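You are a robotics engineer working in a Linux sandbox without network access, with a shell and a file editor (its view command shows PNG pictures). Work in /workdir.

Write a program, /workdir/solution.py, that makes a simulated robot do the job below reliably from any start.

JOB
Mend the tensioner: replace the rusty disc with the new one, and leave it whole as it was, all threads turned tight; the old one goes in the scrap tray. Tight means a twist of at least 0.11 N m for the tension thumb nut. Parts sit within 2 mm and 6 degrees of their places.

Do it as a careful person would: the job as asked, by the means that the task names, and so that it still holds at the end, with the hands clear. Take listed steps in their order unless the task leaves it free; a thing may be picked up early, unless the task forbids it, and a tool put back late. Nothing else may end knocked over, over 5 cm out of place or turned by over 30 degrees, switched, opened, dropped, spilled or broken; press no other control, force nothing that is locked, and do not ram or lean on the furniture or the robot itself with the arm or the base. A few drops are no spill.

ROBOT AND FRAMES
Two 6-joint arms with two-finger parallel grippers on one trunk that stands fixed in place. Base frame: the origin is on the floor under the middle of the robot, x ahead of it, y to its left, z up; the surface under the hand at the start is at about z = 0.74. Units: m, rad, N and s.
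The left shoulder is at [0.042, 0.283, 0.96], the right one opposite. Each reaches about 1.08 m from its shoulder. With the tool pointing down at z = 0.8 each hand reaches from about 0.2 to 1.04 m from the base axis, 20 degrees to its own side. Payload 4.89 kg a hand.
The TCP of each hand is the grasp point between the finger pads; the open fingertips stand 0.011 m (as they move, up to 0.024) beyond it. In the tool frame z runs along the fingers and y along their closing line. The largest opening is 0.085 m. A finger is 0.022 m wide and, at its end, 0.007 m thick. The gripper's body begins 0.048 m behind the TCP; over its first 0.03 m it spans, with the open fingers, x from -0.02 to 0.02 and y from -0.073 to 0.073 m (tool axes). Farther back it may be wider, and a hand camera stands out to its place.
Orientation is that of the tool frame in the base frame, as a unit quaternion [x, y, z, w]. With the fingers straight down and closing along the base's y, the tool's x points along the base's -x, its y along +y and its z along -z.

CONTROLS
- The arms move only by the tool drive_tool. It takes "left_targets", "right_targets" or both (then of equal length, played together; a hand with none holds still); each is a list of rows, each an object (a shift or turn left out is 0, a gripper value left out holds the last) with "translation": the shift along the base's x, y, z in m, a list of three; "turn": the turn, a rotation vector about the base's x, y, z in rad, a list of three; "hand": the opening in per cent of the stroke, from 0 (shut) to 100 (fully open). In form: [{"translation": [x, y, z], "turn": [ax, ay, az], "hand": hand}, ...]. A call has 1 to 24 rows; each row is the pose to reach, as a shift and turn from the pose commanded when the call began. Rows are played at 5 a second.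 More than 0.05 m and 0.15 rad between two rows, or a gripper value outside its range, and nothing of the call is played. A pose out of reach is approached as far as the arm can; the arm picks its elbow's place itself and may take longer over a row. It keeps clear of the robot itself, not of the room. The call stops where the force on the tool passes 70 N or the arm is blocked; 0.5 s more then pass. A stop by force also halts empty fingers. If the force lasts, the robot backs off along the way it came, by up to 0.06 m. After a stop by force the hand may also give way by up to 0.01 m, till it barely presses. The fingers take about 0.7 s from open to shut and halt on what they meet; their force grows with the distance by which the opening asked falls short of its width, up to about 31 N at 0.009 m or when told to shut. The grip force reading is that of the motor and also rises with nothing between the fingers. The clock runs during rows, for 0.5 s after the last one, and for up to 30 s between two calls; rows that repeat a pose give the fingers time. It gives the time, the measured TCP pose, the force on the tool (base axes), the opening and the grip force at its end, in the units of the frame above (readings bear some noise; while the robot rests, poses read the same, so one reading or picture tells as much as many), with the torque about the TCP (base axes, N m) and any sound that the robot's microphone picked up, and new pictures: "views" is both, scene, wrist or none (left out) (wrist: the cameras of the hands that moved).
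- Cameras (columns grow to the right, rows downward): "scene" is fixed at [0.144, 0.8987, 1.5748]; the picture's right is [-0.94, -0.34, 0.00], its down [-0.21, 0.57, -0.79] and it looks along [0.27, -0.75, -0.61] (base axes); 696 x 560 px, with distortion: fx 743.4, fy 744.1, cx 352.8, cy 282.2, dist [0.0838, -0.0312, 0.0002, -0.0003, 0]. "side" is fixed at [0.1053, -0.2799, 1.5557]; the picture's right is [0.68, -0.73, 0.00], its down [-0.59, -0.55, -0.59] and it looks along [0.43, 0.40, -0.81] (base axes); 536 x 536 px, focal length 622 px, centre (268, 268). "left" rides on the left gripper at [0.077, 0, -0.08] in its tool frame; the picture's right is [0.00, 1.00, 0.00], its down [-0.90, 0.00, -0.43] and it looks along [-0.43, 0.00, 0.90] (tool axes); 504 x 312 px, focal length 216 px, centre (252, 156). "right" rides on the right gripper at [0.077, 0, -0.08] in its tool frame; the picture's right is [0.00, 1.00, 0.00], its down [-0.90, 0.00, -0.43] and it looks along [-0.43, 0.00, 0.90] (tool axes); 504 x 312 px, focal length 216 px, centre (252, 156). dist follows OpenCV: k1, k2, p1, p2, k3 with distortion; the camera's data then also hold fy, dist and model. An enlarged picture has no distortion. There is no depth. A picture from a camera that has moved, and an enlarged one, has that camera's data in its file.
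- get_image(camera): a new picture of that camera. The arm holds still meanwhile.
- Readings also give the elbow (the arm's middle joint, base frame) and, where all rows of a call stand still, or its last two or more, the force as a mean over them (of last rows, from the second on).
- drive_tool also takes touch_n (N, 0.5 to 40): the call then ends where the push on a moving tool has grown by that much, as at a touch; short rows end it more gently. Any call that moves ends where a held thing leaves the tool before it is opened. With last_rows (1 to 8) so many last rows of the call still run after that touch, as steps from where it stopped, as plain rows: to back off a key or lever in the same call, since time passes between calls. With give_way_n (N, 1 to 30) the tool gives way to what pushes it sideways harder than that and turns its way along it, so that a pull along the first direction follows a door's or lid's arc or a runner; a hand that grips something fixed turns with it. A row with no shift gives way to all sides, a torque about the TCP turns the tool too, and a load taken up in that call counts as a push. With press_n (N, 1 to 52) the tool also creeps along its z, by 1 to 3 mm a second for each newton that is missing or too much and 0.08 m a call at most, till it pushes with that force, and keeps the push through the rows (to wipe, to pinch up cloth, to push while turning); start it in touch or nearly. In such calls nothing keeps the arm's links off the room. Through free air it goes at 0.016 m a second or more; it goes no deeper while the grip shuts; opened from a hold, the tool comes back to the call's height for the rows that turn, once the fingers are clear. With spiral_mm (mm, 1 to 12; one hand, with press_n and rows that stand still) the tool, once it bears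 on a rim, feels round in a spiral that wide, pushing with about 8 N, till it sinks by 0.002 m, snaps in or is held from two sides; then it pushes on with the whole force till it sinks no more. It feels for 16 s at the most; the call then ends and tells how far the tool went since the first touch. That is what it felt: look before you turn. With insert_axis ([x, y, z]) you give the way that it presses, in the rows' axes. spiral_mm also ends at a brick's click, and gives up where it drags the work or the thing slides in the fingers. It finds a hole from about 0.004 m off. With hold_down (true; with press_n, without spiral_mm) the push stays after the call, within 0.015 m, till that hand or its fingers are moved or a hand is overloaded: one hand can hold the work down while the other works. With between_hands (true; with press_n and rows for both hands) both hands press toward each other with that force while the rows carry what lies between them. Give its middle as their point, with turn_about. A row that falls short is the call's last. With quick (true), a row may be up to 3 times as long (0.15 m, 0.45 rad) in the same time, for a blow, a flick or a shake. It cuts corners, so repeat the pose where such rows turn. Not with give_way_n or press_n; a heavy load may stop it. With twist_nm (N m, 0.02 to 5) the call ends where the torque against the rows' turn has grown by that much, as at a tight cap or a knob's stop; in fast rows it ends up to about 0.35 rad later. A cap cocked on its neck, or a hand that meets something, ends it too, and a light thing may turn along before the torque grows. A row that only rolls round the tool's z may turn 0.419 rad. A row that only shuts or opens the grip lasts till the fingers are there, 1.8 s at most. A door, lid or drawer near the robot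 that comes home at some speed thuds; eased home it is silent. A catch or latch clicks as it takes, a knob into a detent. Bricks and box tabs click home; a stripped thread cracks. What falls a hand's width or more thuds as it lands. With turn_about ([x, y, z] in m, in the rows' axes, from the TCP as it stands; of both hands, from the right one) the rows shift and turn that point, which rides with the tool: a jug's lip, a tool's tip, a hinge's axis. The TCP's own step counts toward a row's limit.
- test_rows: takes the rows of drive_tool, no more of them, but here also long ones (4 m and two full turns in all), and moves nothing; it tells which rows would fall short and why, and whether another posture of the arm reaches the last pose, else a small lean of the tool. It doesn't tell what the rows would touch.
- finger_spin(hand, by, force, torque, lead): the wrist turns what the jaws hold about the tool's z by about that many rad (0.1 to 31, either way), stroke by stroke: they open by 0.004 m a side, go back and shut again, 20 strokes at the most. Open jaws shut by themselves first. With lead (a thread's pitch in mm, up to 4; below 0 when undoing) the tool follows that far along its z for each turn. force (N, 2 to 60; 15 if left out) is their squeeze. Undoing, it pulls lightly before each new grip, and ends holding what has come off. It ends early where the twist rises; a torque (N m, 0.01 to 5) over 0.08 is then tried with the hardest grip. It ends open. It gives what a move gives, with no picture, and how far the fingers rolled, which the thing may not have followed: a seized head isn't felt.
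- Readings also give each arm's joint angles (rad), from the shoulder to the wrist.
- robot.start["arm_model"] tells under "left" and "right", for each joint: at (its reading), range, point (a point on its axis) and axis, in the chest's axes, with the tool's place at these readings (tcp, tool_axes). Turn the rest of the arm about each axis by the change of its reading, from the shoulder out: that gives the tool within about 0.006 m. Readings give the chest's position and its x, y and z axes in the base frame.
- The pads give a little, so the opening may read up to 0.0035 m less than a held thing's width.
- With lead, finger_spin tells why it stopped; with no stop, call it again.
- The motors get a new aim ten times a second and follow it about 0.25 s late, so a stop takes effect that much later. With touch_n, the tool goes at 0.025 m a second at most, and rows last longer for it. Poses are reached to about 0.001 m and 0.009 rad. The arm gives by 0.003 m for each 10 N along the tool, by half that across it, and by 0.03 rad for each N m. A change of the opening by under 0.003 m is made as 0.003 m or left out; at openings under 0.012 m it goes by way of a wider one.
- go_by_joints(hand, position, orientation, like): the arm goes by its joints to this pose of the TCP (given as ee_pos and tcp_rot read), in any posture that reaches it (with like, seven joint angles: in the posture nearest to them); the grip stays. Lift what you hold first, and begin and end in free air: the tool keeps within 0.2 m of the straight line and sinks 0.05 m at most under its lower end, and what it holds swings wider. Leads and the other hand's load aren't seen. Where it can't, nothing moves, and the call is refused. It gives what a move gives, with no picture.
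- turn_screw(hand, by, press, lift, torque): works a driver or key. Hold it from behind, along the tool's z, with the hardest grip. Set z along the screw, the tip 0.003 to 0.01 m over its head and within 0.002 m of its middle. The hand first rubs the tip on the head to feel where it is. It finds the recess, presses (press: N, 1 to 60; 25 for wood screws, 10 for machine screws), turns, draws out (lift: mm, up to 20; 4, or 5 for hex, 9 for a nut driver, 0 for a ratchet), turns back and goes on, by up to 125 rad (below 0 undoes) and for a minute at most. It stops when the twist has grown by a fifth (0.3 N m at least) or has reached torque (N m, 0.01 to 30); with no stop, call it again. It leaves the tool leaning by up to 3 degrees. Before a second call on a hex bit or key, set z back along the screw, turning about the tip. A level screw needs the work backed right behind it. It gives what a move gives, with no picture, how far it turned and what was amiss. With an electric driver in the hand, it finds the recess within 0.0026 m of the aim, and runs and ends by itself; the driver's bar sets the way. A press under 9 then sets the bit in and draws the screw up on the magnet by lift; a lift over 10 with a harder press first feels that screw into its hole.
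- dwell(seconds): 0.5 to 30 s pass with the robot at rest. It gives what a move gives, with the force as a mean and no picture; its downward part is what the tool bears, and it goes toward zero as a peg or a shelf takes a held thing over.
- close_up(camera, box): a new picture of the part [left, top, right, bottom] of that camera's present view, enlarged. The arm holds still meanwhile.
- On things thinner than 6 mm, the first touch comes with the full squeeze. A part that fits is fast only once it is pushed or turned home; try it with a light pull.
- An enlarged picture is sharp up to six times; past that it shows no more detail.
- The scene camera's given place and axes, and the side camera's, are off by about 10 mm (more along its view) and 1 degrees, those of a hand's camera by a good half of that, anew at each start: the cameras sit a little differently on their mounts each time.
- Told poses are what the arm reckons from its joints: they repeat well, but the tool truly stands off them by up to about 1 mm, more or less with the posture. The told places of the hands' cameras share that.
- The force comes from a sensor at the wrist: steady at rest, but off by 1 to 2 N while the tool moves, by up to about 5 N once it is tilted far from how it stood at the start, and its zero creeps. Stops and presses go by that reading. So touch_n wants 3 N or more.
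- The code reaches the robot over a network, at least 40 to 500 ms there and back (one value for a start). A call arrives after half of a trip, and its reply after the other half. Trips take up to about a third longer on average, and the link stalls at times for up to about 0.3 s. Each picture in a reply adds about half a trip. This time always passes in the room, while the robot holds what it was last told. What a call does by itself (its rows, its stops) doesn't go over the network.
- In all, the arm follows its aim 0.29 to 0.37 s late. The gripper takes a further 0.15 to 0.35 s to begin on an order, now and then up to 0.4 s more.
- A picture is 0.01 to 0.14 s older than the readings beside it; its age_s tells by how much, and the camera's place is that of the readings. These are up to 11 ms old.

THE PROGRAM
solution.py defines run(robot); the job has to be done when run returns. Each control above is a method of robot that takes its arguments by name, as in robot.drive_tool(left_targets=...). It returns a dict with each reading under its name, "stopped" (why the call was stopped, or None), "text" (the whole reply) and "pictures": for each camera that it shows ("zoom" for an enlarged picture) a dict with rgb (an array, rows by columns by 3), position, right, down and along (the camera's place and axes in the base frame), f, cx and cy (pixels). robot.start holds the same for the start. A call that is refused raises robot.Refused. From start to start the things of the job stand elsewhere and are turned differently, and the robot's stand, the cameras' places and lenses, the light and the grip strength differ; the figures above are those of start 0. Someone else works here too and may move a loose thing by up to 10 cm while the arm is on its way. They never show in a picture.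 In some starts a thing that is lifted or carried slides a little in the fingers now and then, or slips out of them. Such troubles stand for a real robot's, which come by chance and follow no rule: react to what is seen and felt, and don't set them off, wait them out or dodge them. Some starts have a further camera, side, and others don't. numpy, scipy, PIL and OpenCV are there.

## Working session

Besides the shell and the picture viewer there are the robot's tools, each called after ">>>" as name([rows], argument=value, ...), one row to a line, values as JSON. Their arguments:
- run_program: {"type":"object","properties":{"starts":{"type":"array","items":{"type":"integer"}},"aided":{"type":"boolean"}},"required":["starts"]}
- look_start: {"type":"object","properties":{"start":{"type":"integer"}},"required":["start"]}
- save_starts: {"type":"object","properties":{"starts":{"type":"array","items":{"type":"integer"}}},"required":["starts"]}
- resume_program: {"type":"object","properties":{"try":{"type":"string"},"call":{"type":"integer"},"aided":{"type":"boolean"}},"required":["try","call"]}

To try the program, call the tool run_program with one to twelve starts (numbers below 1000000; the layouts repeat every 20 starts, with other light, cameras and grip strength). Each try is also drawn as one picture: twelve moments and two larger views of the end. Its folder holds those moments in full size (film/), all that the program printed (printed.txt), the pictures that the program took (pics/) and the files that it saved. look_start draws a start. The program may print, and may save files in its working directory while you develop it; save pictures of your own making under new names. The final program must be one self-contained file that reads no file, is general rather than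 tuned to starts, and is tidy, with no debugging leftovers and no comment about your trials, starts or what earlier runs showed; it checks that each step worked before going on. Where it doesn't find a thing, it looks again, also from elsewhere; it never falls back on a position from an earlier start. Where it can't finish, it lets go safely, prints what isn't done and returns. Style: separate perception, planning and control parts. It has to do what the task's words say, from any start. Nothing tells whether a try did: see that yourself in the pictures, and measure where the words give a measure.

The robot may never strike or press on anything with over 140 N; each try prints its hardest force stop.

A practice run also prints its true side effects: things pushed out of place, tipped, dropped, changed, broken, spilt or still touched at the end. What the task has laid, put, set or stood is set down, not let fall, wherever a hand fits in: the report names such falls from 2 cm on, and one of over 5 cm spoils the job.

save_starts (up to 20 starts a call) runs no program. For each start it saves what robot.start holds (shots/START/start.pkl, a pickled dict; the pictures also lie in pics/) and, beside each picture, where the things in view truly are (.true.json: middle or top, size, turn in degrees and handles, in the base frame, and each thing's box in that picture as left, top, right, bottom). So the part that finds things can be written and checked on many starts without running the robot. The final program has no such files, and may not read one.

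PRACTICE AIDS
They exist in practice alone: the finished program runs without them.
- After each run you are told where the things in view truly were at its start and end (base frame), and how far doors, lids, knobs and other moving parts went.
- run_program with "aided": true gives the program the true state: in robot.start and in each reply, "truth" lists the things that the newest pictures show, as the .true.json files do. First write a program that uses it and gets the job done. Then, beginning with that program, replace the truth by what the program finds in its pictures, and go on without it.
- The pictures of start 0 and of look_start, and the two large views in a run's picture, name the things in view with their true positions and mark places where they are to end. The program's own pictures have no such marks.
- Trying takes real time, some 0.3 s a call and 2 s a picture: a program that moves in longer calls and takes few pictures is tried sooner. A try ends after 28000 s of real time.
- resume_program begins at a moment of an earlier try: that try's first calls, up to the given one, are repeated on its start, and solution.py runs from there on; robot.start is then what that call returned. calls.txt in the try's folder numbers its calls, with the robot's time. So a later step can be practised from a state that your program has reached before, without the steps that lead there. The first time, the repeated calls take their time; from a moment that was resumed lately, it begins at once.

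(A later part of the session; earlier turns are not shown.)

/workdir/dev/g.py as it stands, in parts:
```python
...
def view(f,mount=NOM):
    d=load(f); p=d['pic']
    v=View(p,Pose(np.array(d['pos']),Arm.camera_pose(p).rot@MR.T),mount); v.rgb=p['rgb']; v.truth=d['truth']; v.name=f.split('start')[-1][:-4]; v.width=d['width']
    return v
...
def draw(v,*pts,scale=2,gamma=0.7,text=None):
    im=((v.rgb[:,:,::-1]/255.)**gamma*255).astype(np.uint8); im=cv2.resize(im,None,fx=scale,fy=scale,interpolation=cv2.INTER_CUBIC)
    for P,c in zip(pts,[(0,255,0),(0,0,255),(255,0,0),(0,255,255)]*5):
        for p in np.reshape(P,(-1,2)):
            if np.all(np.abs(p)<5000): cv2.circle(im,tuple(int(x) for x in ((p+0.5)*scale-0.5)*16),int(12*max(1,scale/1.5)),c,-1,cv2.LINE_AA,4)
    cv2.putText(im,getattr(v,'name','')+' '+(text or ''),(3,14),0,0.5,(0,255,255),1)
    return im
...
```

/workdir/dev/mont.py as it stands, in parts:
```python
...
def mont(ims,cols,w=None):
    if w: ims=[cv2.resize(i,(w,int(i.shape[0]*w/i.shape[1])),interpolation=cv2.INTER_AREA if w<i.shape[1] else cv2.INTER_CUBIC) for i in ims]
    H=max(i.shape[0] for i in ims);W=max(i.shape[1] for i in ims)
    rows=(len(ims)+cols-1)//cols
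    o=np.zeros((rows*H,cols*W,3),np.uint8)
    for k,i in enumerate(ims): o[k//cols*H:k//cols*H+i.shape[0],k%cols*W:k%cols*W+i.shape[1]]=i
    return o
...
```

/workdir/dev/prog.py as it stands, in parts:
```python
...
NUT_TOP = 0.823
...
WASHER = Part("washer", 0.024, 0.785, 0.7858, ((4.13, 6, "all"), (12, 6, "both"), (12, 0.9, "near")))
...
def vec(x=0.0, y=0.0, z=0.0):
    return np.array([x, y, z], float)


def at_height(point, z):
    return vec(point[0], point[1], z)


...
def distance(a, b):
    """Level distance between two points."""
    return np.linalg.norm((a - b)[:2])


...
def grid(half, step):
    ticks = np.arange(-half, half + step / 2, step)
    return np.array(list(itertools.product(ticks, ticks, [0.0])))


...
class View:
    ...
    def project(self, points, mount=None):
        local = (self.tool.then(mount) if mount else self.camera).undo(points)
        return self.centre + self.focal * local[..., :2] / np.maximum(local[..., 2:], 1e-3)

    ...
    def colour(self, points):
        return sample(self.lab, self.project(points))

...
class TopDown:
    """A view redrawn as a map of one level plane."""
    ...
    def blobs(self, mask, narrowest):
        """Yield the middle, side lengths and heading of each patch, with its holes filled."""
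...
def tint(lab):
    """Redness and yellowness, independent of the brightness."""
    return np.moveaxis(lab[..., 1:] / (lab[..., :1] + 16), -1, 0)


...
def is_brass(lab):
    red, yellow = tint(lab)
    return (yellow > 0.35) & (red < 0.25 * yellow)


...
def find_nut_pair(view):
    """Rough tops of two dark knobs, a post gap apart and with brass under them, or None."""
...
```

```bash
cd /workdir && sed -n 420,972p dev/prog.py
```

```text
    """The pose of the held part's underside in the tool frame, and the fit's quality."""
    strokes = held_strokes(part)

    def pose(params):
        return Pose(np.array(params[:3]), turn(y=params[3]) @ DOWN)

    across = view.tool.rot[:, 0]
    shifts = np.arange(-0.014, 0.014, 0.0002)[:, None] * across
    trials = []
    for z, tilt in itertools.product(depth + np.arange(-0.012, 0.009, 0.002), np.radians(np.arange(-24, 25, 4))):
        score, shift = sweep(view, view.tool.then(pose([0, 0, z, tilt])).apply(strokes), shifts)
        trials.append((score, [shift @ across, 0, z, tilt]))
    params, quality = fit_edges(
        [view], lambda p: [view.project(view.tool.then(pose(p)).apply(strokes))], max(trials)[1], [0.002, 0.001, 0.002, 0.05], (3, 2.5, 2, 2)
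    )
    return pose(params), quality


# ======================================================================================
# Planning
# ======================================================================================

FINGERTIP = 0.0232  # reach of the fingertips beyond the tool point, round a part
FINGERTIP_NARROW = 0.0239
JAW_PLAY = 0.009
TRAVEL_Z = 0.87
PEG_HOVER_Z = 0.84
RIGHT_REST = vec(0.40, -0.50, 1.12)
LOOKOUTS = [vec(0.48, 0.05, 1.10), vec(0.60, 0.05, 1.10), vec(0.52, 0.25, 1.08), vec(0.50, -0.12, 1.08), vec(0.40, 0.10, 1.10)]
NUDGES = np.array([(0, 0, 0), (0, 0, 0), (1, 0, 0), (-1, 0, 0), (0, 1, 0), (0, -1, 0)]) / 1000


def pointing_down(yaw):
    return turn(z=yaw) @ DOWN


def calibration_poses(middle):
    """Two rounds of tool poses over the tensioner; the last one shows the discs' rims."""
    far = [Pose(at_height(middle, 0.96), pointing_down(yaw)) for yaw in (0, -1.3, 1.3)]
    near = [Pose(at_height(middle, 0.875), pointing_down(yaw)) for yaw in (1.3, -1.3)]
    return far, near + [Pose(at_height(middle, TRAVEL_Z) - vec(0.04), DOWN)]


def overhead(point):
    """The tool's place that puts the camera over a point, clear of a held part."""
    return at_height(point, 0.89) + vec(0.03)


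def lookouts_near(point):
    """Places to look from for a thing last seen at a point, the nearest first."""
    return [at_height(point, 0.96) + vec(x) for x in (-0.03, 0.07)] + LOOKOUTS


def peg_yaw(block):
    """The tool's yaw that closes the jaws diagonally to the rows of pegs."""
    return np.arctan2(block.rot[1, 0], block.rot[0, 0]) % (np.pi / 2) - np.pi / 4


def grip_depth(part, on_post):
    """How far beyond the tool point the part's underside is to lie when gripped."""
    clear_below = part.seat - part.ledge if on_post or part is SPRING else 0.003
    return FINGERTIP - min(clear_below, 0.003)


def tool_for(grip, point, yaw):
    """The tool pose that holds the part upright with its underside at a point."""
    return Pose(point, turn(z=yaw)).then(grip.inverse())


def lowest_underside(part, grip):
    """How low the held part can go on the post before it is seated or the fingertips land."""
    return max(part.seat, part.ledge + FINGERTIP - grip.pos[2])


# ======================================================================================
# Control
# ======================================================================================

WRIST_LIMIT = 2.85


class Arm:
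    """One arm with its gripper and camera."""

    def __init__(self, robot, side):
        self.robot, self.side = robot, side
        self.reply = robot.start
        self.level = 0.0
        self.aim = self.pose
        self.held_width = None
        self.lens = robot.start["pictures"][side]
        self.told_mount = self.mount = self.pose.inverse().then(self.camera_pose(self.lens))

    def reading(self, name):
        return self.reply[f"{self.side}_{name}"]

    @property
    def pose(self):
        return Pose(np.array(self.reading("ee_pos")) - vec(z=self.level), Rotation.from_quat(self.reading("tcp_rot")).as_matrix())

    @property
    def width(self):
        return self.reading("gripper_width")

    @property
    def wrist(self):
        return self.reading("joint angles")[-1]

    def raise_level(self, rise):
        """Take in that the bench, and so the camera, stands higher than was assumed."""
        self.level += rise
        self.aim = Pose(self.aim.pos - vec(z=rise), self.aim.rot)
        self.mount = Pose(self.mount.pos - vec(z=rise), self.mount.rot)

    @staticmethod
    def camera_pose(picture):
        axes = np.transpose([picture["right"], picture["down"], picture["along"]])
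        return Pose(np.array(picture["position"]), Rotation.from_matrix(axes).as_matrix())

    def look(self, points=None, margin=0.0):
        """A picture of the whole field, or enlarged to some points and a margin round them."""
        size = np.array(self.lens["rgb"].shape[1::-1])
        middle, half = size / 2, size / 2
        if points is not None:
            local = self.pose.then(self.mount).undo(np.atleast_2d(points))
            scale = self.lens["f"] / local[:, 2:]
            pixels = local[:, :2] * scale + [self.lens["cx"], self.lens["cy"]]
            low, high = (pixels - margin * scale).min(axis=0), (pixels + margin * scale).max(axis=0)
            half = half * np.clip(np.max((high - low) / size), 1 / 6, 1)
            middle = np.clip((low + high) / 2, half, size - half)
        reply = self.robot.close_up(camera=self.side, box=np.r_[middle - half, middle + half].astype(int).tolist())
        self.reply = {**self.reply, **reply}
        picture = reply["pictures"]["zoom"]
        return View(picture, Pose(self.pose.pos, self.camera_pose(picture).rot @ self.told_mount.rot.T), self.mount)

    def drive(self, rows, **options):
        self.reply = self.robot.drive_tool(**{f"{self.side}_targets": rows}, **options)
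        return self.reply["stopped"]

    def check_hold(self):
        if self.held_width and self.width < self.held_width - 0.004:
            self.held_width = None
            raise Dropped

    def move(self, pos, rot=None, opening=None, step=0.04, touch=None):
        """Go in a straight line. With touch (N), returns whether a contact ended the move."""
        rot = self.aim.rot if rot is None else rot
        shift, spin = pos - self.aim.pos, rotvec(rot @ self.aim.rot.T)
        count = int(max(np.linalg.norm(shift) / step, np.linalg.norm(spin) / 0.14)) + 1
        if count > 22:
            halfway = self.aim.pos + shift / 2, turn(*spin / 2) @ self.aim.rot
            return self.move(*halfway, opening, step, touch) or self.move(pos, rot, opening, step, touch)
        shares = [k / count for k in range(1, count + 1)] + ([] if touch else [1])
        jaws = {} if opening is None else {"hand": self.percent(opening)}
        rows = [{"translation": (shift * share).tolist(), "turn": (spin * share).tolist(), **jaws} for share in shares]
        stopped = self.drive(rows, **({"touch_n": touch} if touch else {}))
        reached = self.pose
        if not stopped:
            self.aim = Pose(pos + 0.3 * (reached.pos - pos), turn(*0.3 * rotvec(reached.rot @ rot.T)) @ rot)
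        elif touch:
            self.aim = Pose(self.aim.pos + shift * ((reached.pos - self.aim.pos) @ shift) / (shift @ shift), rot)
        else:
            self.aim = reached
        self.check_hold()
        if stopped and not touch:
            raise Unfinished(f"the arm was stopped on its way: {stopped}")
        return bool(stopped)

    def rise_to(self, z):
        if self.aim.pos[2] < z - 0.002:
            self.move(at_height(self.aim.pos, z), step=0.02)

    def roll(self, angle, rise=0.0, pivot=None, **options):
        """Turn about the vertical, through the tool point or a pivot; returns why it stopped."""
        count = int(abs(angle) / (0.41 if pivot is None else 0.14)) + 1
        axis = -self.aim.rot[:, 2] if pivot is None else vec(z=1)
        shares = [k / count for k in range(1, count + 1)]
        rows = [{"translation": (axis * rise * share).tolist(), "turn": (axis * angle * share).tolist()} for share in shares]
        if pivot is not None:
            options["turn_about"] = (pivot - self.aim.pos).tolist()
        stopped = self.drive(rows, **options)
        exact = not stopped and pivot is None
        self.aim = Pose(self.aim.pos + axis * rise, turn(*axis * angle) @ self.aim.rot) if exact else self.pose
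        self.check_hold()
        return stopped

    def feel_for_hole(self):
        """Press down and circle until the held ring slips over the stud it bears on."""
        self.drive([{"translation": [0, 0, 0]}] * 3, press_n=10, spiral_mm=4, insert_axis=[0, 0, -1])
        self.aim = self.pose
        self.check_hold()

    def tighten(self, twist):
        """Turn a nut on, stroke by stroke; returns whether it took the twist."""
        self.held_width = None
        self.reply = self.robot.finger_spin(hand=self.side, by=14, lead=PITCH * 1000, force=20, torque=twist)
        self.aim = self.pose
        return "torque asked" in (self.reply["stopped"] or "")

    @staticmethod
    def percent(opening):
        return min(100.0, opening / 0.085 * 100)

    def open(self, opening):
        self.held_width = None
        self.drive([{"hand": self.percent(opening)}])

    def grip(self, diameter):
        """Shut the jaws; returns whether they closed on something of that size."""
        self.drive([{"hand": 0}])
        fits = -0.003 < self.width - diameter < 0.0015
        self.held_width = self.width if fits else None
        return fits


# ======================================================================================
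# The job
# ======================================================================================


class Repair:
    """The steps of the job, each checked before the next."""

    def __init__(self, robot):
        self.arm = Arm(robot, "left")
        self.idle_arm = Arm(robot, "right")
        self.post = self.block = self.tray = None
        self.pegs = {}
        self.depth = FINGERTIP
        self.strokes = 0

    def steps(self):
        stack = (SPRING, WASHER, UPPER_DISC)
        yield "find the tensioner, the new disc and the tray", self.survey
        yield "take the thumb nut off", lambda: self.carry(NUT, self.unscrew, self.park)
        for part in stack:
            yield f"take the {part.name} off", lambda part=part: self.carry(part, self.take_from_post, self.park)
        yield "lay the rusty disc in the scrap tray", lambda: self.carry(RUSTY_DISC, self.take_from_post, self.scrap)
        for part in (NEW_DISC, *reversed(stack)):
            yield f"fit the {part.name}", lambda part=part: self.carry(part, self.take_from_peg, self.fit)
        yield "start the thumb nut on its thread", lambda: self.carry(NUT, self.take_from_peg, self.start_thread)
        yield "turn the thumb nut tight", self.screw_down

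    # ---- finding things ----

    def seek(self, name, detect, lookouts):
        for lookout in lookouts:
            self.arm.rise_to(TRAVEL_Z)
            self.arm.move(lookout, DOWN)
            found = detect(self.arm.look())
            if found is not None:
                return found
        raise Unfinished(f"{name} was not found")

    def survey(self):
        self.idle_arm.move(RIGHT_REST)
        self.locate_post()
        self.block = self.seek("the peg block", find_block, LOOKOUTS)
        self.tray = self.seek("the scrap tray", find_tray, LOOKOUTS)
        for _ in range(3):
            view = self.locate_block()
            share, peg = max((steel_share(view, self.block, peg), peg) for peg in range(len(PEGS)))
            if share > 0.6:
                self.pegs[NEW_DISC] = peg
                return
            self.block = self.seek("the peg block", find_block, lookouts_near(self.block.pos))
        raise Unfinished("the new disc was not found")

    def locate_post(self):
        """Calibrate the camera on the nuts, pick the post with the rusty disc and feel its height."""
        arm = self.arm
        for first in range(len(LOOKOUTS)):
            arm.mount = arm.told_mount
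            nuts = self.seek("the tensioner", find_nut_pair, LOOKOUTS[first:])
            views = []
            for poses, margin in zip(calibration_poses(nuts.mean(axis=0)), (0.036, 0.02)):
                for pose in poses:
                    arm.move(pose.pos, pose.rot)
                    views.append(arm.look(np.r_[nuts, nuts - vec(z=0.04)], margin))
                arm.mount, nuts, quality = calibrate(views, arm.mount, nuts)
                if quality < 0.6 or abs(distance(*nuts) - POST_GAP) > 0.002:
                    break
            else:
                views[-1].camera = views[-1].tool.then(arm.mount)
                share, index = max((rust_share(views[-1], nut), index) for index, nut in enumerate(nuts))
                if share > 0.5:
                    self.post = nuts[index]
                    arm.raise_level(self.feel_nut_top() - NUT_TOP)
                    return
        raise Unfinished("no post with a rusty disc was found")

    def feel_nut_top(self):
        arm = self.arm
        arm.move(at_height(self.post, TRAVEL_Z), DOWN, opening=0.008)
        lowest = at_height(self.post, NUT_TOP + FINGERTIP_NARROW - 0.02)
        heights = []
        for step in (0.003, 0.001, 0.001, 0.001):
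            if not arm.move(lowest, step=step, touch=3):
                break
            heights.append(arm.pose.pos[2] - FINGERTIP_NARROW)
            arm.move(arm.aim.pos + vec(z=0.003))
            if len(heights) > 1 and abs(heights[-1] - heights[-2]) < 0.0012:
                return heights[-1]
        raise Unfinished("the top of the thumb nut was not felt")

    def free_pegs(self):
        return [peg for peg in range(len(PEGS)) if peg not in self.pegs.values()]

    def locate_block(self):
        """Measure the loose peg block from straight above; returns that view."""
        for _ in range(5):
            self.arm.rise_to(TRAVEL_Z)
            self.arm.move(overhead(self.block.pos), DOWN)
            view = self.arm.look(at_height(self.block.pos, BLOCK_TOP), 0.095)
            rough = find_block(view)
            if rough is None:
                self.block = self.seek("the peg block", find_block, lookouts_near(self.block.pos))
                continue
            centred = distance(rough.pos, self.block.pos) < 0.015
            self.block, quality = fit_block(view, rough, self.free_pegs())
            if centred and quality > 0.5:
                return view
        raise Unfinished("the peg block could not be measured")

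    def hover_over_peg(self, peg, opening=None):
        """Go over a peg and make sure that the block is still there; returns the peg's axis."""
        for _ in range(4):
            self.locate_block()
            axis = self.block.apply(PEGS[peg])
            self.arm.move(at_height(axis, PEG_HOVER_Z), pointing_down(peg_yaw(self.block)), opening)
            again, quality = fit_block(self.arm.look(at_height(axis, BOSS_TOP), 0.09), self.block, self.free_pegs())
            if quality > 0.3 and distance(again.apply(PEGS[peg]), axis) < 0.002:
                return axis
        raise Unfinished("the peg block does not stay put")

    def locate_tray(self):
        for _ in range(5):
            self.arm.rise_to(TRAVEL_Z)
            self.arm.move(overhead(self.tray), DOWN)
            view = self.arm.look(self.tray, 0.095)
            tray = find_tray(view)
            if tray is not None and distance(tray, self.tray) < 0.015:
                self.tray = tray
                return view
            self.tray = self.seek("the scrap tray", find_tray, lookouts_near(self.tray)) if tray is None else tray
        raise Unfinished("the scrap tray could not be measured")

    def measure_grip(self, part):
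        """See how the part lies in the fingers now."""
        for _ in range(3):
            view = self.arm.look(self.arm.pose.apply(vec(z=self.depth - 0.005)), 0.026)
            grip, quality = measure_held(view, part, self.depth)
            if quality > 0.58:
                self.depth = grip.pos[2]
                return grip
            self.arm.move(self.arm.aim.pos + vec(z=0.015))
        raise Unfinished(f"the {part.name} cannot be made out in the fingers")

    # ---- taking parts ----

    def carry(self, part, take, put):
        try:
            take(part)
            put(part)
        except Dropped:
            raise Unfinished(f"the {part.name} was dropped") from None

    def close_on(self, part, underside, depth):
        """From above it, grip the part whose underside is at a point; returns whether it is held."""
        arm = self.arm
        arm.move(underside + vec(z=FINGERTIP + 0.022), opening=part.diameter + JAW_PLAY)
        blocked = arm.move(underside + vec(z=depth), step=0.005, touch=6)
        self.depth = arm.pose.pos[2] - underside[2]
        if not blocked and arm.grip(part.diameter):
            return True
        arm.open(part.diameter + JAW_PLAY)
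        return False

    def grip_on_post(self, part):
        for lift in (0.0, 0.0008, -0.0008):
            self.arm.rise_to(TRAVEL_Z)
            self.arm.move(at_height(self.post, TRAVEL_Z), DOWN, part.diameter + JAW_PLAY)
            if self.close_on(part, at_height(self.post, part.seat), grip_depth(part, True) + lift):
                return
        raise Unfinished(f"the {part.name} could not be gripped on the post")

    def take_from_post(self, part):
        self.grip_on_post(part)
        self.arm.rise_to(TRAVEL_Z)

    def take_from_peg(self, part):
        for _ in range(3):
            axis = self.hover_over_peg(self.pegs[part], part.diameter + JAW_PLAY)
            held = self.close_on(part, at_height(axis, BOSS_TOP), grip_depth(part, False))
            if held:
                del self.pegs[part]
            self.arm.rise_to(TRAVEL_Z)
            if held:
                return
        raise Unfinished(f"the {part.name} could not be gripped on its peg")

    def pull_is_resisted(self):
        start = self.arm.aim.pos
        resisted = self.arm.move(start + vec(z=0.005), step=0.001, touch=5)
        if resisted:
            self.arm.move(start)
        return resisted

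    def regrip(self, wrist):
        """Let go of the nut, wind the wrist to an angle and take hold again."""
        self.arm.open(NUT.diameter + JAW_PLAY)
        self.arm.roll(wrist - self.arm.wrist)
        if not self.arm.grip(NUT.diameter):
            raise Unfinished("the thumb nut is not between the fingers")

    def unscrew(self, part):
        arm, stroke = self.arm, 2 * WRIST_LIMIT
        self.grip_on_post(part)
        for self.strokes in range(1, 13):
            self.regrip(-WRIST_LIMIT)
            arm.roll(stroke, rise=PITCH * stroke / (2 * np.pi))
            if not self.pull_is_resisted():
                arm.rise_to(TRAVEL_Z)
                arm.roll(-arm.wrist)
                return
        raise Unfinished("the thumb nut does not come off")

    # ---- putting parts ----

    def lower(self, grip, axis, yaw, entry, rest):
        """Lower the held part along an axis, feeling from the height of entry down to rest.

        Returns the height that its underside reached.
        """
        above, below = (tool_for(grip, at_height(axis, z), yaw) for z in (entry + 0.004, rest))
        self.arm.move(above.pos, above.rot)
        for touch in (4, 6):
            if not self.arm.move(below.pos, step=0.003, touch=touch) or self.underside(grip) < rest + 0.004:
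                break
        return self.underside(grip)

    def underside(self, grip):
        return self.arm.pose.apply(grip.pos)[2]

    def release(self, part):
        self.arm.open(part.diameter + JAW_PLAY)
        self.arm.rise_to(TRAVEL_Z)

    def park(self, part):
        peg = self.free_pegs()[0]
        for nudge in NUDGES:
            axis = self.hover_over_peg(peg)
            grip = self.measure_grip(part)
            rest = max(BOSS_TOP - 0.002, (BOSS_TOP + 0.001 if part is SPRING else BLOCK_TOP + 0.003) + FINGERTIP - grip.pos[2])
            if self.lower(grip, axis + nudge, peg_yaw(self.block), PIN_TOP, rest) < min(rest + 0.0045, PIN_TOP - 0.002):
                self.pegs[part] = peg
                self.release(part)
                return
        raise Unfinished(f"the {part.name} does not go onto its peg")

    def scrap(self, part):
        arm = self.arm
        self.locate_tray()
        arm.move(at_height(self.tray, 0.80))
        arm.move(self.tray + vec(z=FINGERTIP - 0.004), step=0.003, touch=4)
        self.release(part)
        if not rusty_disc_in_tray(self.locate_tray(), self.tray):
            raise Dropped

    def hover_over_post(self, part):
        self.arm.rise_to(TRAVEL_Z)
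        self.arm.move(at_height(self.post, TRAVEL_Z), DOWN)
        return self.measure_grip(part)

    def fit(self, part):
        for attempt, nudge in enumerate(NUDGES):
            grip = self.hover_over_post(part)
            rest = lowest_underside(part, grip)
            reached = self.lower(grip, self.post + nudge, 0, STUD_TOP, rest - 0.001)
            if attempt and reached > STUD_TOP - 0.004:
                self.arm.feel_for_hole()
                reached = self.underside(grip)
            if reached < rest + 0.0025:
                self.release(part)
                return
        raise Unfinished(f"the {part.name} does not go down the post")

    def start_thread(self, part):
        arm = self.arm
        for nudge in NUDGES:
            self.hover_over_post(part)
            arm.roll(WRIST_LIMIT - arm.wrist)
            grip = self.measure_grip(part)
            axis = at_height(self.post + nudge, STUD_TOP)
            heading = -arm.aim.rot[:, 0]
            self.lower(grip, axis, np.arctan2(heading[1], heading[0]), STUD_TOP, STUD_TOP - 0.003)
            jammed = any(arm.roll(-WRIST_LIMIT, pivot=axis, press_n=5, twist_nm=0.08) for _ in range(2))
            if not jammed and self.pull_is_resisted():
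                return
            if jammed:
                arm.roll(min(WRIST_LIMIT, WRIST_LIMIT - arm.wrist), pivot=axis)
            arm.rise_to(TRAVEL_Z)
            arm.roll(-arm.wrist)
        raise Unfinished("the thumb nut does not take the thread")

    def screw_down(self):
        arm, stroke = self.arm, 2 * WRIST_LIMIT
        arm.open(NUT.diameter + JAW_PLAY)
        arm.rise_to(TRAVEL_Z - 0.015)
        arm.roll(-arm.wrist)
        arm.move(at_height(self.post, TRAVEL_Z - 0.015), DOWN)
        arm.move(at_height(self.post, STUD_TOP - PITCH + grip_depth(NUT, True)))
        for _ in range(self.strokes - 3):
            self.regrip(WRIST_LIMIT)
            if arm.roll(-stroke, rise=-PITCH * stroke / (2 * np.pi), twist_nm=0.1):
                break
        self.regrip(0)
        tight = any(arm.tighten(TIGHT_TWIST) for _ in range(4))
        arm.open(NUT.diameter + JAW_PLAY)
        arm.rise_to(TRAVEL_Z)
        arm.roll(-arm.wrist)
        if not tight:
            raise Unfinished("the thumb nut does not get tight")
        if abs(self.feel_nut_top() - NUT_TOP) > 0.0015:
            raise Unfinished("the post is not as high as it was")

    def withdraw(self):
        """Set down whatever is still held and take the hand away."""
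        arm = self.arm
        if arm.held_width:
            arm.held_width = None
            arm.move(at_height(arm.aim.pos, TABLE_Z + FINGERTIP - 0.003), step=0.005, touch=4)
            arm.open(arm.width + JAW_PLAY)
        arm.rise_to(TRAVEL_Z + 0.05)
        arm.roll(-arm.wrist)
        arm.move(LOOKOUTS[0], DOWN, 0.085)


def run(robot):
    repair = Repair(robot)
    steps = list(repair.steps())
    done = 0
    try:
        for _, step in steps:
            step()
            done += 1
        print("The tensioner is mended and the rusty disc lies in the scrap tray.")
    except (Unfinished, robot.Refused) as problem:
        print(f"Stopped: {problem}. Not done: {'; '.join(name for name, _ in steps[done:])}.")
    try:
        repair.withdraw()
    except (Unfinished, robot.Refused) as problem:
        print(f"The hand could not be taken clear: {problem}.")
```

```bash
cd /workdir && cat dev/g.py dev/hooks.py dev/build.py dev/pk.py dev/mont.py; ls runs/007_start2 | head -80
```

```text
import sys,glob,pickle,numpy as np,cv2
sys.path.insert(0,'/workdir/dev')
import prog
from prog import *
from pk import load
from mont import mont
np.set_printoptions(precision=3,suppress=True,linewidth=200)
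s_,c_=0.43,np.sqrt(1-0.43**2)
MR=np.array([[0,1,0],[-c_,0,-s_],[-s_,0,c_]]).T
NOM=Pose(vec(0.077,0,-0.08),MR)
MOUNTS=pickle.load(open('/workdir/dev/mounts.pkl','rb'))
def view(f,mount=NOM):
    d=load(f); p=d['pic']
    v=View(p,Pose(np.array(d['pos']),Arm.camera_pose(p).rot@MR.T),mount); v.rgb=p['rgb']; v.truth=d['truth']; v.name=f.split('start')[-1][:-4]; v.width=d['width']
    return v
def cview(f):
    s=int(f.split('start')[-1].split('/')[0]); return view(f,Pose(*MOUNTS[s][:2]))
def draw(v,*pts,scale=2,gamma=0.7,text=None):
    im=((v.rgb[:,:,::-1]/255.)**gamma*255).astype(np.uint8); im=cv2.resize(im,None,fx=scale,fy=scale,interpolation=cv2.INTER_CUBIC)
    for P,c in zip(pts,[(0,255,0),(0,0,255),(255,0,0),(0,255,255)]*5):
        for p in np.reshape(P,(-1,2)):
            if np.all(np.abs(p)<5000): cv2.circle(im,tuple(int(x) for x in ((p+0.5)*scale-0.5)*16),int(12*max(1,scale/1.5)),c,-1,cv2.LINE_AA,4)
    cv2.putText(im,getattr(v,'name','')+' '+(text or ''),(3,14),0,0.5,(0,255,255),1)
    return im
def T(v,name): return [t for t in v.truth if t['name']==name and ('centre' in t or 'top' in t)]


# ---------------- development hooks ----------------
import pickle as _pk, sys as _sys, traceback as _tb, time as _time
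_LOG=[]
def _log(*a):
    _LOG.append(' '.join(str(x) for x in a))
def _fmt(x):
    if isinstance(x,Pose): return f"({(x.pos*1000).round(1).tolist()} r{np.degrees(rotvec(x.rot)).round(1).tolist()})"
    if isinstance(x,np.ndarray): return str((x*1000).round(1).tolist())
    if isinstance(x,(tuple,list)): return '['+' '.join(map(_fmt,x))+']'
    if isinstance(x,(float,np.floating)): return f"{x:.4f}"
    if isinstance(x,Part): return x.name
    if isinstance(x,View): return 'view'
    return str(x)[:60]
class _Rec:
    def __init__(s,r): s.r=r; s.start=r.start; s.Refused=r.Refused; s.calls=[]; s.ev=[]
    def __getattr__(s,name):
        def f(**kw):
            rep=getattr(s.r,name)(**kw)
            lite={k:v for k,v in rep.items() if k!='pictures'}; lite['pictures']={c:{k:v for k,v in p.items() if k!='rgb'} for c,p in rep.get('pictures',{}).items()}
            s.calls.append((name,kw,lite))
            extra=[x for x in rep['text'].split('\n') if x.strip() and not x.startswith(('left_','right_','chest','t:','left joints','right joints','stopped','picture','zoom'))]
            opts={k:v for k,v in kw.items() if not k.endswith('targets') and k not in('box','camera','hand')}
            _log(f"  #{len(s.calls)} {name[:6]} t{rep.get('t')} {rep.get('left_ee_pos')} j{(rep.get('left_joint angles') or [0])[-1]} w{rep.get('left_gripper_width')} F{rep.get('left_force')} T{(rep.get('left_torque') or [0])[-1]}",opts or '',(rep.get('stopped') or '')[:160],[e[:200] for e in extra] or '')
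            return rep
        return f
def _trace(f,name):
    def g(*a,**k):
        try: r=f(*a,**k)
        except Exception as e:
            _log('*',name,'raised',repr(e)); raise
        _log('*',name,*[_fmt(x) for x in a if isinstance(x,Part)],'->',_fmt(r)); return r
    return g
for _n in TRACED_FUNCS:
    if _n in globals(): globals()[_n]=_trace(globals()[_n],_n)
for _n in TRACED_METHODS:
    if hasattr(Repair,_n): setattr(Repair,_n,_trace(getattr(Repair,_n),_n))
_run=run
def run(robot):
    rec=_Rec(robot); t=_time.time()
    try: _run(rec)
    except Exception: print(_tb.format_exc()[-1200:])
    finally:
        open('log.txt','w').write('\n'.join(_LOG)+'\n')
        _pk.dump(({**robot.start,'pictures':{'left':robot.start['pictures']['left'],'right':robot.start['pictures']['right']}},rec.calls),open('rec.pkl','wb'))
        print('calls',len(rec.calls),'sim',rec.calls[-1][2].get('t'),'real',round(_time.time()-t))
import sys
s=open('/workdir/dev/prog.py').read()
if 'final' not in sys.argv:
    s+='''
TRACED_FUNCS='find_nut_pair calibrate rust_share find_tray rusty_disc_in_tray find_block fit_block steel_share measure_held'.split()
TRACED_METHODS='feel_nut_top close_on lower pull_is_resisted park fit scrap start_thread screw_down unscrew take_from_post take_from_peg'.split()
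'''
    for f in sys.argv[1:]: s+='\n'+open(f).read()
    s+=open('/workdir/dev/hooks.py').read()
open('/workdir/solution.py','w').write(s)
import sys,pickle,cv2,glob,os,numpy as np
sys.path.insert(0,'/workdir/dev')
from mont import mont
def load(f): return pickle.load(open(f,'rb'))
if __name__=='__main__':
    out,cols,w=sys.argv[1],int(sys.argv[2]),int(sys.argv[3]); ims=[]
    for f in sys.argv[4:]:
        i=load(f)['pic']['rgb'][:,:,::-1].copy(); i=cv2.resize(i,(w,int(w*312/504)),interpolation=cv2.INTER_AREA)
        cv2.putText(i,f.split('start')[-1][:-4],(3,12),0,0.4,(0,255,255),1); ims.append(i)
    cv2.imwrite(out,mont(ims,cols))
import sys,cv2,numpy as np
def mont(ims,cols,w=None):
    if w: ims=[cv2.resize(i,(w,int(i.shape[0]*w/i.shape[1])),interpolation=cv2.INTER_AREA if w<i.shape[1] else cv2.INTER_CUBIC) for i in ims]
    H=max(i.shape[0] for i in ims);W=max(i.shape[1] for i in ims)
    rows=(len(ims)+cols-1)//cols
    o=np.zeros((rows*H,cols*W,3),np.uint8)
    for k,i in enumerate(ims): o[k//cols*H:k//cols*H+i.shape[0],k%cols*W:k%cols*W+i.shape[1]]=i
    return o
if __name__=='__main__':
    out,cols,w=sys.argv[1],int(sys.argv[2]),int(sys.argv[3])
    ims=[]
    for f in sys.argv[4:]:
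        i=cv2.imread(f)
        if w: i=cv2.resize(i,(w,int(i.shape[0]*w/i.shape[1])),interpolation=cv2.INTER_AREA)
        cv2.putText(i,f[-28:],(3,12),0,0.4,(0,255,255),1); ims.append(i)
    cv2.imwrite(out,mont(ims,cols))
calls.txt
film
film.png
pics
printed.txt
solution.py
v000_over.pkl
v001_overz.pkl
v002_cal.pkl
v003_cal.pkl
v004_cal.pkl
v005_cal.pkl
v006_cal.pkl
v007_cal.pkl
v008_rust.pkl
v009_block0.pkl
v010_nut.pkl
v011_nut.pkl
v012_block.pkl
v013_nut.pkl
v014_hover.pkl
v015_post_spring.pkl
v016_spring.pkl
v017_block.pkl
v018_spring.pkl
v019_hover.pkl
v020_post_washer.pkl
v021_washer.pkl
v022_block.pkl
v023_washer.pkl
v024_hover.pkl
v025_post_upper.pkl
v026_upper.pkl
v027_block.pkl
v028_upper.pkl
v029_hover.pkl
v030_post_rusty.pkl
v031_rusty.pkl
v032_seek.pkl
v033_tray.pkl
v034_rusty.pkl
v035_trayfull.pkl
v036_post_bare.pkl
v037_seek.pkl
v038_block.pkl
v039_peg_new.pkl
v040_new.pkl
v041_new.pkl
v042_done_new.pkl
v043_seek.pkl
v044_block.pkl
v045_peg_upper.pkl
v046_upper.pkl
v047_upper.pkl
v048_lost.pkl
v049_lost.pkl
v050_lost.pkl
```

```bash
cd /workdir && cat > /tmp/t1.py <<'E'
import sys; sys.path.insert(0,'/workdir/dev')
from g import *
ims=[]
for f in sorted(glob.glob('runs/0*/v000_over.pkl')):
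    v=view(f)
    top = TopDown(v, NUT_TOP - 0.005)
    light = cv2.GaussianBlur(top.lab[..., 0], (0, 0), 1.0) / np.percentile(v.lab[..., 0], 70)
    knobs = []
    for darkness in (0.45, 0.6, 0.75):
        for middle, sides, _ in top.blobs(light < darkness, 0.018):
            if np.all(sides < [0.05, 0.036]) and all(distance(middle, knob) > 0.012 for knob in knobs):
                knobs.append(at_height(middle, NUT_TOP))
                k=knobs[-1]
                lab=v.colour(at_height(k, WASHER.seat + 0.004) + grid(0.016, 0.001))
                _, yellow = tint(lab)
                print(f[5:16],darkness,k,sides*1000,round(np.percentile(yellow, 95) - np.median(tint(v.lab)[1]),2),is_brass(lab).mean().round(3), 'dark',(v.colour(k-vec(z=0.005)+grid(0.007,0.001))[...,0].mean()/np.percentile(v.lab[..., 0], 70)).round(2))
    print(find_nut_pair(v)[:,:2].ravel())
    ims.append(draw(v,v.project(np.array(knobs)),scale=1.5))
cv2.imwrite('dev/m1.png',mont(ims[:6],2))
E
python3 /tmp/t1.py
```

```text
007_start1/ 0.45 [0.553 0.01  0.823] [36.366 24.666] 0.48 0.081 dark 0.3
007_start1/ 0.45 [ 0.553 -0.059  0.823] [38.46  26.386] 0.48 0.096 dark 0.26
007_start1/ 0.45 [ 0.859 -0.122  0.823] [33.204 23.085] 0.13 0.0 dark 0.27
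007_start1/ 0.75 [0.484 0.114 0.823] [31.752 28.622] 0.44 0.086 dark 0.7
[ 0.553  0.01   0.553 -0.059]
007_start2/ 0.45 [0.557 0.063 0.823] [28. 24.] 0.41 0.107 dark 0.29
007_start2/ 0.45 [0.823 0.055 0.823] [28. 22.] 0.13 0.0 dark 0.28
007_start2/ 0.45 [ 0.553 -0.003  0.823] [38.078 24.254] 0.43 0.12 dark 0.26
007_start2/ 0.45 [ 0.571 -0.069  0.823] [24.15  21.913] 0.58 0.0 dark 0.34
007_start2/ 0.45 [ 0.631 -0.392  0.823] [39. 16.] 0.01 0.0 dark 0.24
007_start2/ 0.6 [ 0.784 -0.386  0.823] [17.889 17.889] 0.14 0.0 dark 0.55
007_start2/ 0.75 [0.533 0.176 0.823] [23. 19.] 0.35 0.071 dark 0.45
[ 0.553 -0.003  0.571 -0.069]
008_start3/ 0.45 [0.57  0.012 0.823] [26. 24.] 0.45 0.111 dark 0.3
008_start3/ 0.45 [ 0.57  -0.056  0.823] [28.622 25.044] 0.48 0.129 dark 0.26
008_start3/ 0.45 [ 0.816 -0.069  0.823] [26. 24.] 0.13 0.0 dark 0.3
008_start3/ 0.45 [ 0.773 -0.333  0.823] [20. 18.] 0.12 0.0 dark 0.4
008_start3/ 0.75 [0.544 0.147 0.823] [33.536 30.006] 0.44 0.01 dark 0.69
[ 0.57   0.012  0.57  -0.056]
009_start4/ 0.45 [0.76  0.149 0.823] [22. 21.] 0.12 0.0 dark 0.28
009_start4/ 0.45 [0.569 0.065 0.823] [26. 22.] 0.39 0.025 dark 0.29
009_start4/ 0.45 [0.416 0.009 0.823] [20. 19.] 0.58 0.0 dark 0.31
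009_start4/ 0.45 [ 0.569 -0.002  0.823] [25. 23.] 0.41 0.045 dark 0.27
009_start4/ 0.45 [ 0.645 -0.389  0.823] [37. 23.] 0.01 0.0 dark 0.27
009_start4/ 0.75 [0.511 0.17  0.823] [42.444 28.619] 0.4 0.002 dark 0.66
009_start4/ 0.75 [0.475 0.148 0.823] [21.466 21.019] 0.35 0.0 dark 0.49
009_start4/ 0.75 [ 0.612 -0.043  0.823] [19. 18.] 0.01 0.0 dark 0.68
009_start4/ 0.75 [ 0.683 -0.04   0.823] [35.223 28.29 ] 0.17 0.0 dark 0.47
[ 0.569  0.065  0.569 -0.002]
010_start10 0.45 [0.568 0.063 0.823] [26. 22.] 0.39 0.017 dark 0.3
010_start10 0.45 [ 0.569 -0.004  0.823] [26. 24.] 0.43 0.039 dark 0.28
010_start10 0.45 [ 0.384 -0.021  0.823] [29.963 21.913] 0.59 0.0 dark 0.35
010_start10 0.45 [ 0.409 -0.055  0.823] [20.572 19.23 ] 0.63 0.0 dark 0.37
010_start10 0.45 [ 0.8   -0.106  0.823] [26.679 21.586] 0.13 0.0 dark 0.26
010_start10 0.45 [ 0.643 -0.391  0.823] [37. 19.] 0.0 0.0 dark 0.27
010_start10 0.6 [ 0.71  -0.308  0.823] [23. 19.] 0.13 0.0 dark 0.5
010_start10 0.6 [ 0.795 -0.39   0.823] [29.544 19.827] 0.13 0.0 dark 0.55
010_start10 0.75 [0.597 0.159 0.823] [37.477 27.577] 0.38 0.0 dark 0.64
[ 0.568  0.063  0.569 -0.004]
010_start3/ 0.45 [0.57  0.012 0.823] [26. 24.] 0.45 0.104 dark 0.3
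010_start3/ 0.45 [ 0.57  -0.056  0.823] [29.069 24.597] 0.48 0.131 dark 0.26
010_start3/ 0.45 [ 0.816 -0.069  0.823] [27.649 22.556] 0.13 0.0 dark 0.3
010_start3/ 0.45 [ 0.773 -0.333  0.823] [20. 18.] 0.12 0.0 dark 0.4
010_start3/ 0.75 [0.545 0.146 0.823] [32.17  31.251] 0.45 0.008 dark 0.7
[ 0.57   0.012  0.57  -0.056]
010_start4/ 0.45 [0.76  0.149 0.823] [21. 21.] 0.12 0.0 dark 0.28
010_start4/ 0.45 [0.569 0.066 0.823] [27. 22.] 0.4 0.039 dark 0.29
010_start4/ 0.45 [0.417 0.009 0.823] [21. 20.] 0.59 0.0 dark 0.32
010_start4/ 0.45 [ 0.569 -0.001  0.823] [28.134 22.798] 0.4 0.044 dark 0.26
010_start4/ 0.45 [ 0.645 -0.389  0.823] [37. 22.] 0.01 0.0 dark 0.27
010_start4/ 0.6 [ 0.544 -0.029  0.823] [17.889 17.889] 0.15 0.0 dark 0.54
010_start4/ 0.75 [0.512 0.17  0.823] [42.153 29.34 ] 0.4 0.0 dark 0.66
010_start4/ 0.75 [0.474 0.147 0.823] [21.019 19.677] 0.35 0.0 dark 0.49
010_start4/ 0.75 [ 0.684 -0.04   0.823] [33. 29.] 0.18 0.0 dark 0.46
[ 0.569  0.066  0.569 -0.001]
010_start5/ 0.45 [0.557 0.064 0.823] [35. 24.] 0.41 0.095 dark 0.29
010_start5/ 0.45 [0.845 0.052 0.823] [28. 22.] 0.13 0.0 dark 0.29
010_start5/ 0.45 [ 0.563 -0.006  0.823] [27. 25.] 0.42 0.1 dark 0.26
010_start5/ 0.45 [ 0.563 -0.39   0.823] [49. 21.] 0.0 0.0 dark 0.34
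010_start5/ 0.6 [ 0.776 -0.383  0.823] [47.655 33.565] 0.13 0.0 dark 0.54
010_start5/ 0.75 [0.878 0.278 0.823] [17.889 17.889] 0.12 0.0 dark 0.73
010_start5/ 0.75 [ 0.648 -0.065  0.823] [32.88 20.55] 0.01 0.0 dark 0.68
010_start5/ 0.75 [ 0.729 -0.08   0.823] [29.069 26.833] 0.17 0.0 dark 0.47
[ 0.557  0.064  0.563 -0.006]
010_start6/ 0.45 [0.827 0.079 0.823] [29. 23.] 0.13 0.0 dark 0.28
010_start6/ 0.45 [0.568 0.06  0.823] [28.862 24.011] 0.49 0.062 dark 0.29
010_start6/ 0.45 [ 0.567 -0.008  0.823] [27. 26.] 0.46 0.048 dark 0.26
010_start6/ 0.6 [ 0.767 -0.385  0.823] [44.637 34.035] 0.14 0.0 dark 0.57
010_start6/ 0.6 [ 0.637 -0.392  0.823] [47. 17.] 0.02 0.0 dark 0.47
010_start6/ 0.75 [ 0.548 -0.039  0.823] [44. 30.] 0.16 0.0 dark 0.61
[ 0.568  0.06   0.567 -0.008]
010_start7/ 0.45 [0.563 0.015 0.823] [27. 24.] 0.44 0.074 dark 0.28
010_start7/ 0.45 [ 0.825 -0.038  0.823] [28.001 22.062] 0.12 0.0 dark 0.29
010_start7/ 0.45 [ 0.558 -0.051  0.823] [38.908 25.938] 0.43 0.073 dark 0.24
010_start7/ 0.6 [ 0.432 -0.146  0.823] [25.044 22.808] 0.02 0.0 dark 0.59
010_start7/ 0.6 [ 0.756 -0.396  0.823] [19.  9.] 0.14 0.0 dark 0.51
010_start7/ 0.6 [ 0.556 -0.394  0.823] [23. 12.] 0.01 0.0 dark 0.57
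010_start7/ 0.75 [0.513 0.11  0.823] [22.556 20.858] 0.38 0.001 dark 0.51
[ 0.563  0.015  0.558 -0.051]
010_start8/ 0.45 [0.565 0.064 0.823] [25. 22.] 0.43 0.018 dark 0.31
010_start8/ 0.45 [ 0.565 -0.001  0.823] [26.386 23.255] 0.48 0.043 dark 0.28
010_start8/ 0.45 [ 0.792 -0.085  0.823] [26.436 21.343] 0.14 0.0 dark 0.26
010_start8/ 0.45 [ 0.575 -0.306  0.823] [43.827 20.125] 0.01 0.0 dark 0.26
010_start8/ 0.45 [ 0.636 -0.388  0.823] [38. 24.] 0.01 0.0 dark 0.3
010_start8/ 0.6 [ 0.754 -0.368  0.823] [48.299 19.677] 0.14 0.0 dark 0.53
010_start8/ 0.75 [0.506 0.163 0.823] [17.889 17.889] 0.38 0.0 dark 0.53
[ 0.565  0.064  0.565 -0.001]
010_start9/ 0.45 [0.562 0.062 0.823] [25. 23.] 0.47 0.096 dark 0.33
010_start9/ 0.45 [ 0.559 -0.005  0.823] [35.168 22.798] 0.43 0.069 dark 0.33
010_start9/ 0.45 [ 0.801 -0.067  0.823] [26.194 20.13 ] 0.13 0.0 dark 0.3
010_start9/ 0.45 [ 0.563 -0.392  0.823] [41. 16.] 0.01 0.0 dark 0.23
010_start9/ 0.6 [0.705 0.292 0.823] [22.556 20.373] 0.07 0.0 dark 0.42
010_start9/ 0.6 [ 0.757 -0.386  0.823] [36.366 19.922] 0.13 0.0 dark 0.54
010_start9/ 0.6 [ 0.637 -0.391  0.823] [49. 19.] 0.01 0.0 dark 0.46
010_start9/ 0.75 [0.49  0.157 0.823] [20.125 18.783] 0.4 0.017 dark 0.68
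010_start9/ 0.75 [0.45  0.128 0.823] [30.074 22.798] 0.37 0.0 dark 0.64
010_start9/ 0.75 [ 0.543 -0.038  0.823] [43.51  31.142] 0.15 0.0 dark 0.65
[ 0.562  0.062  0.559 -0.005]
```

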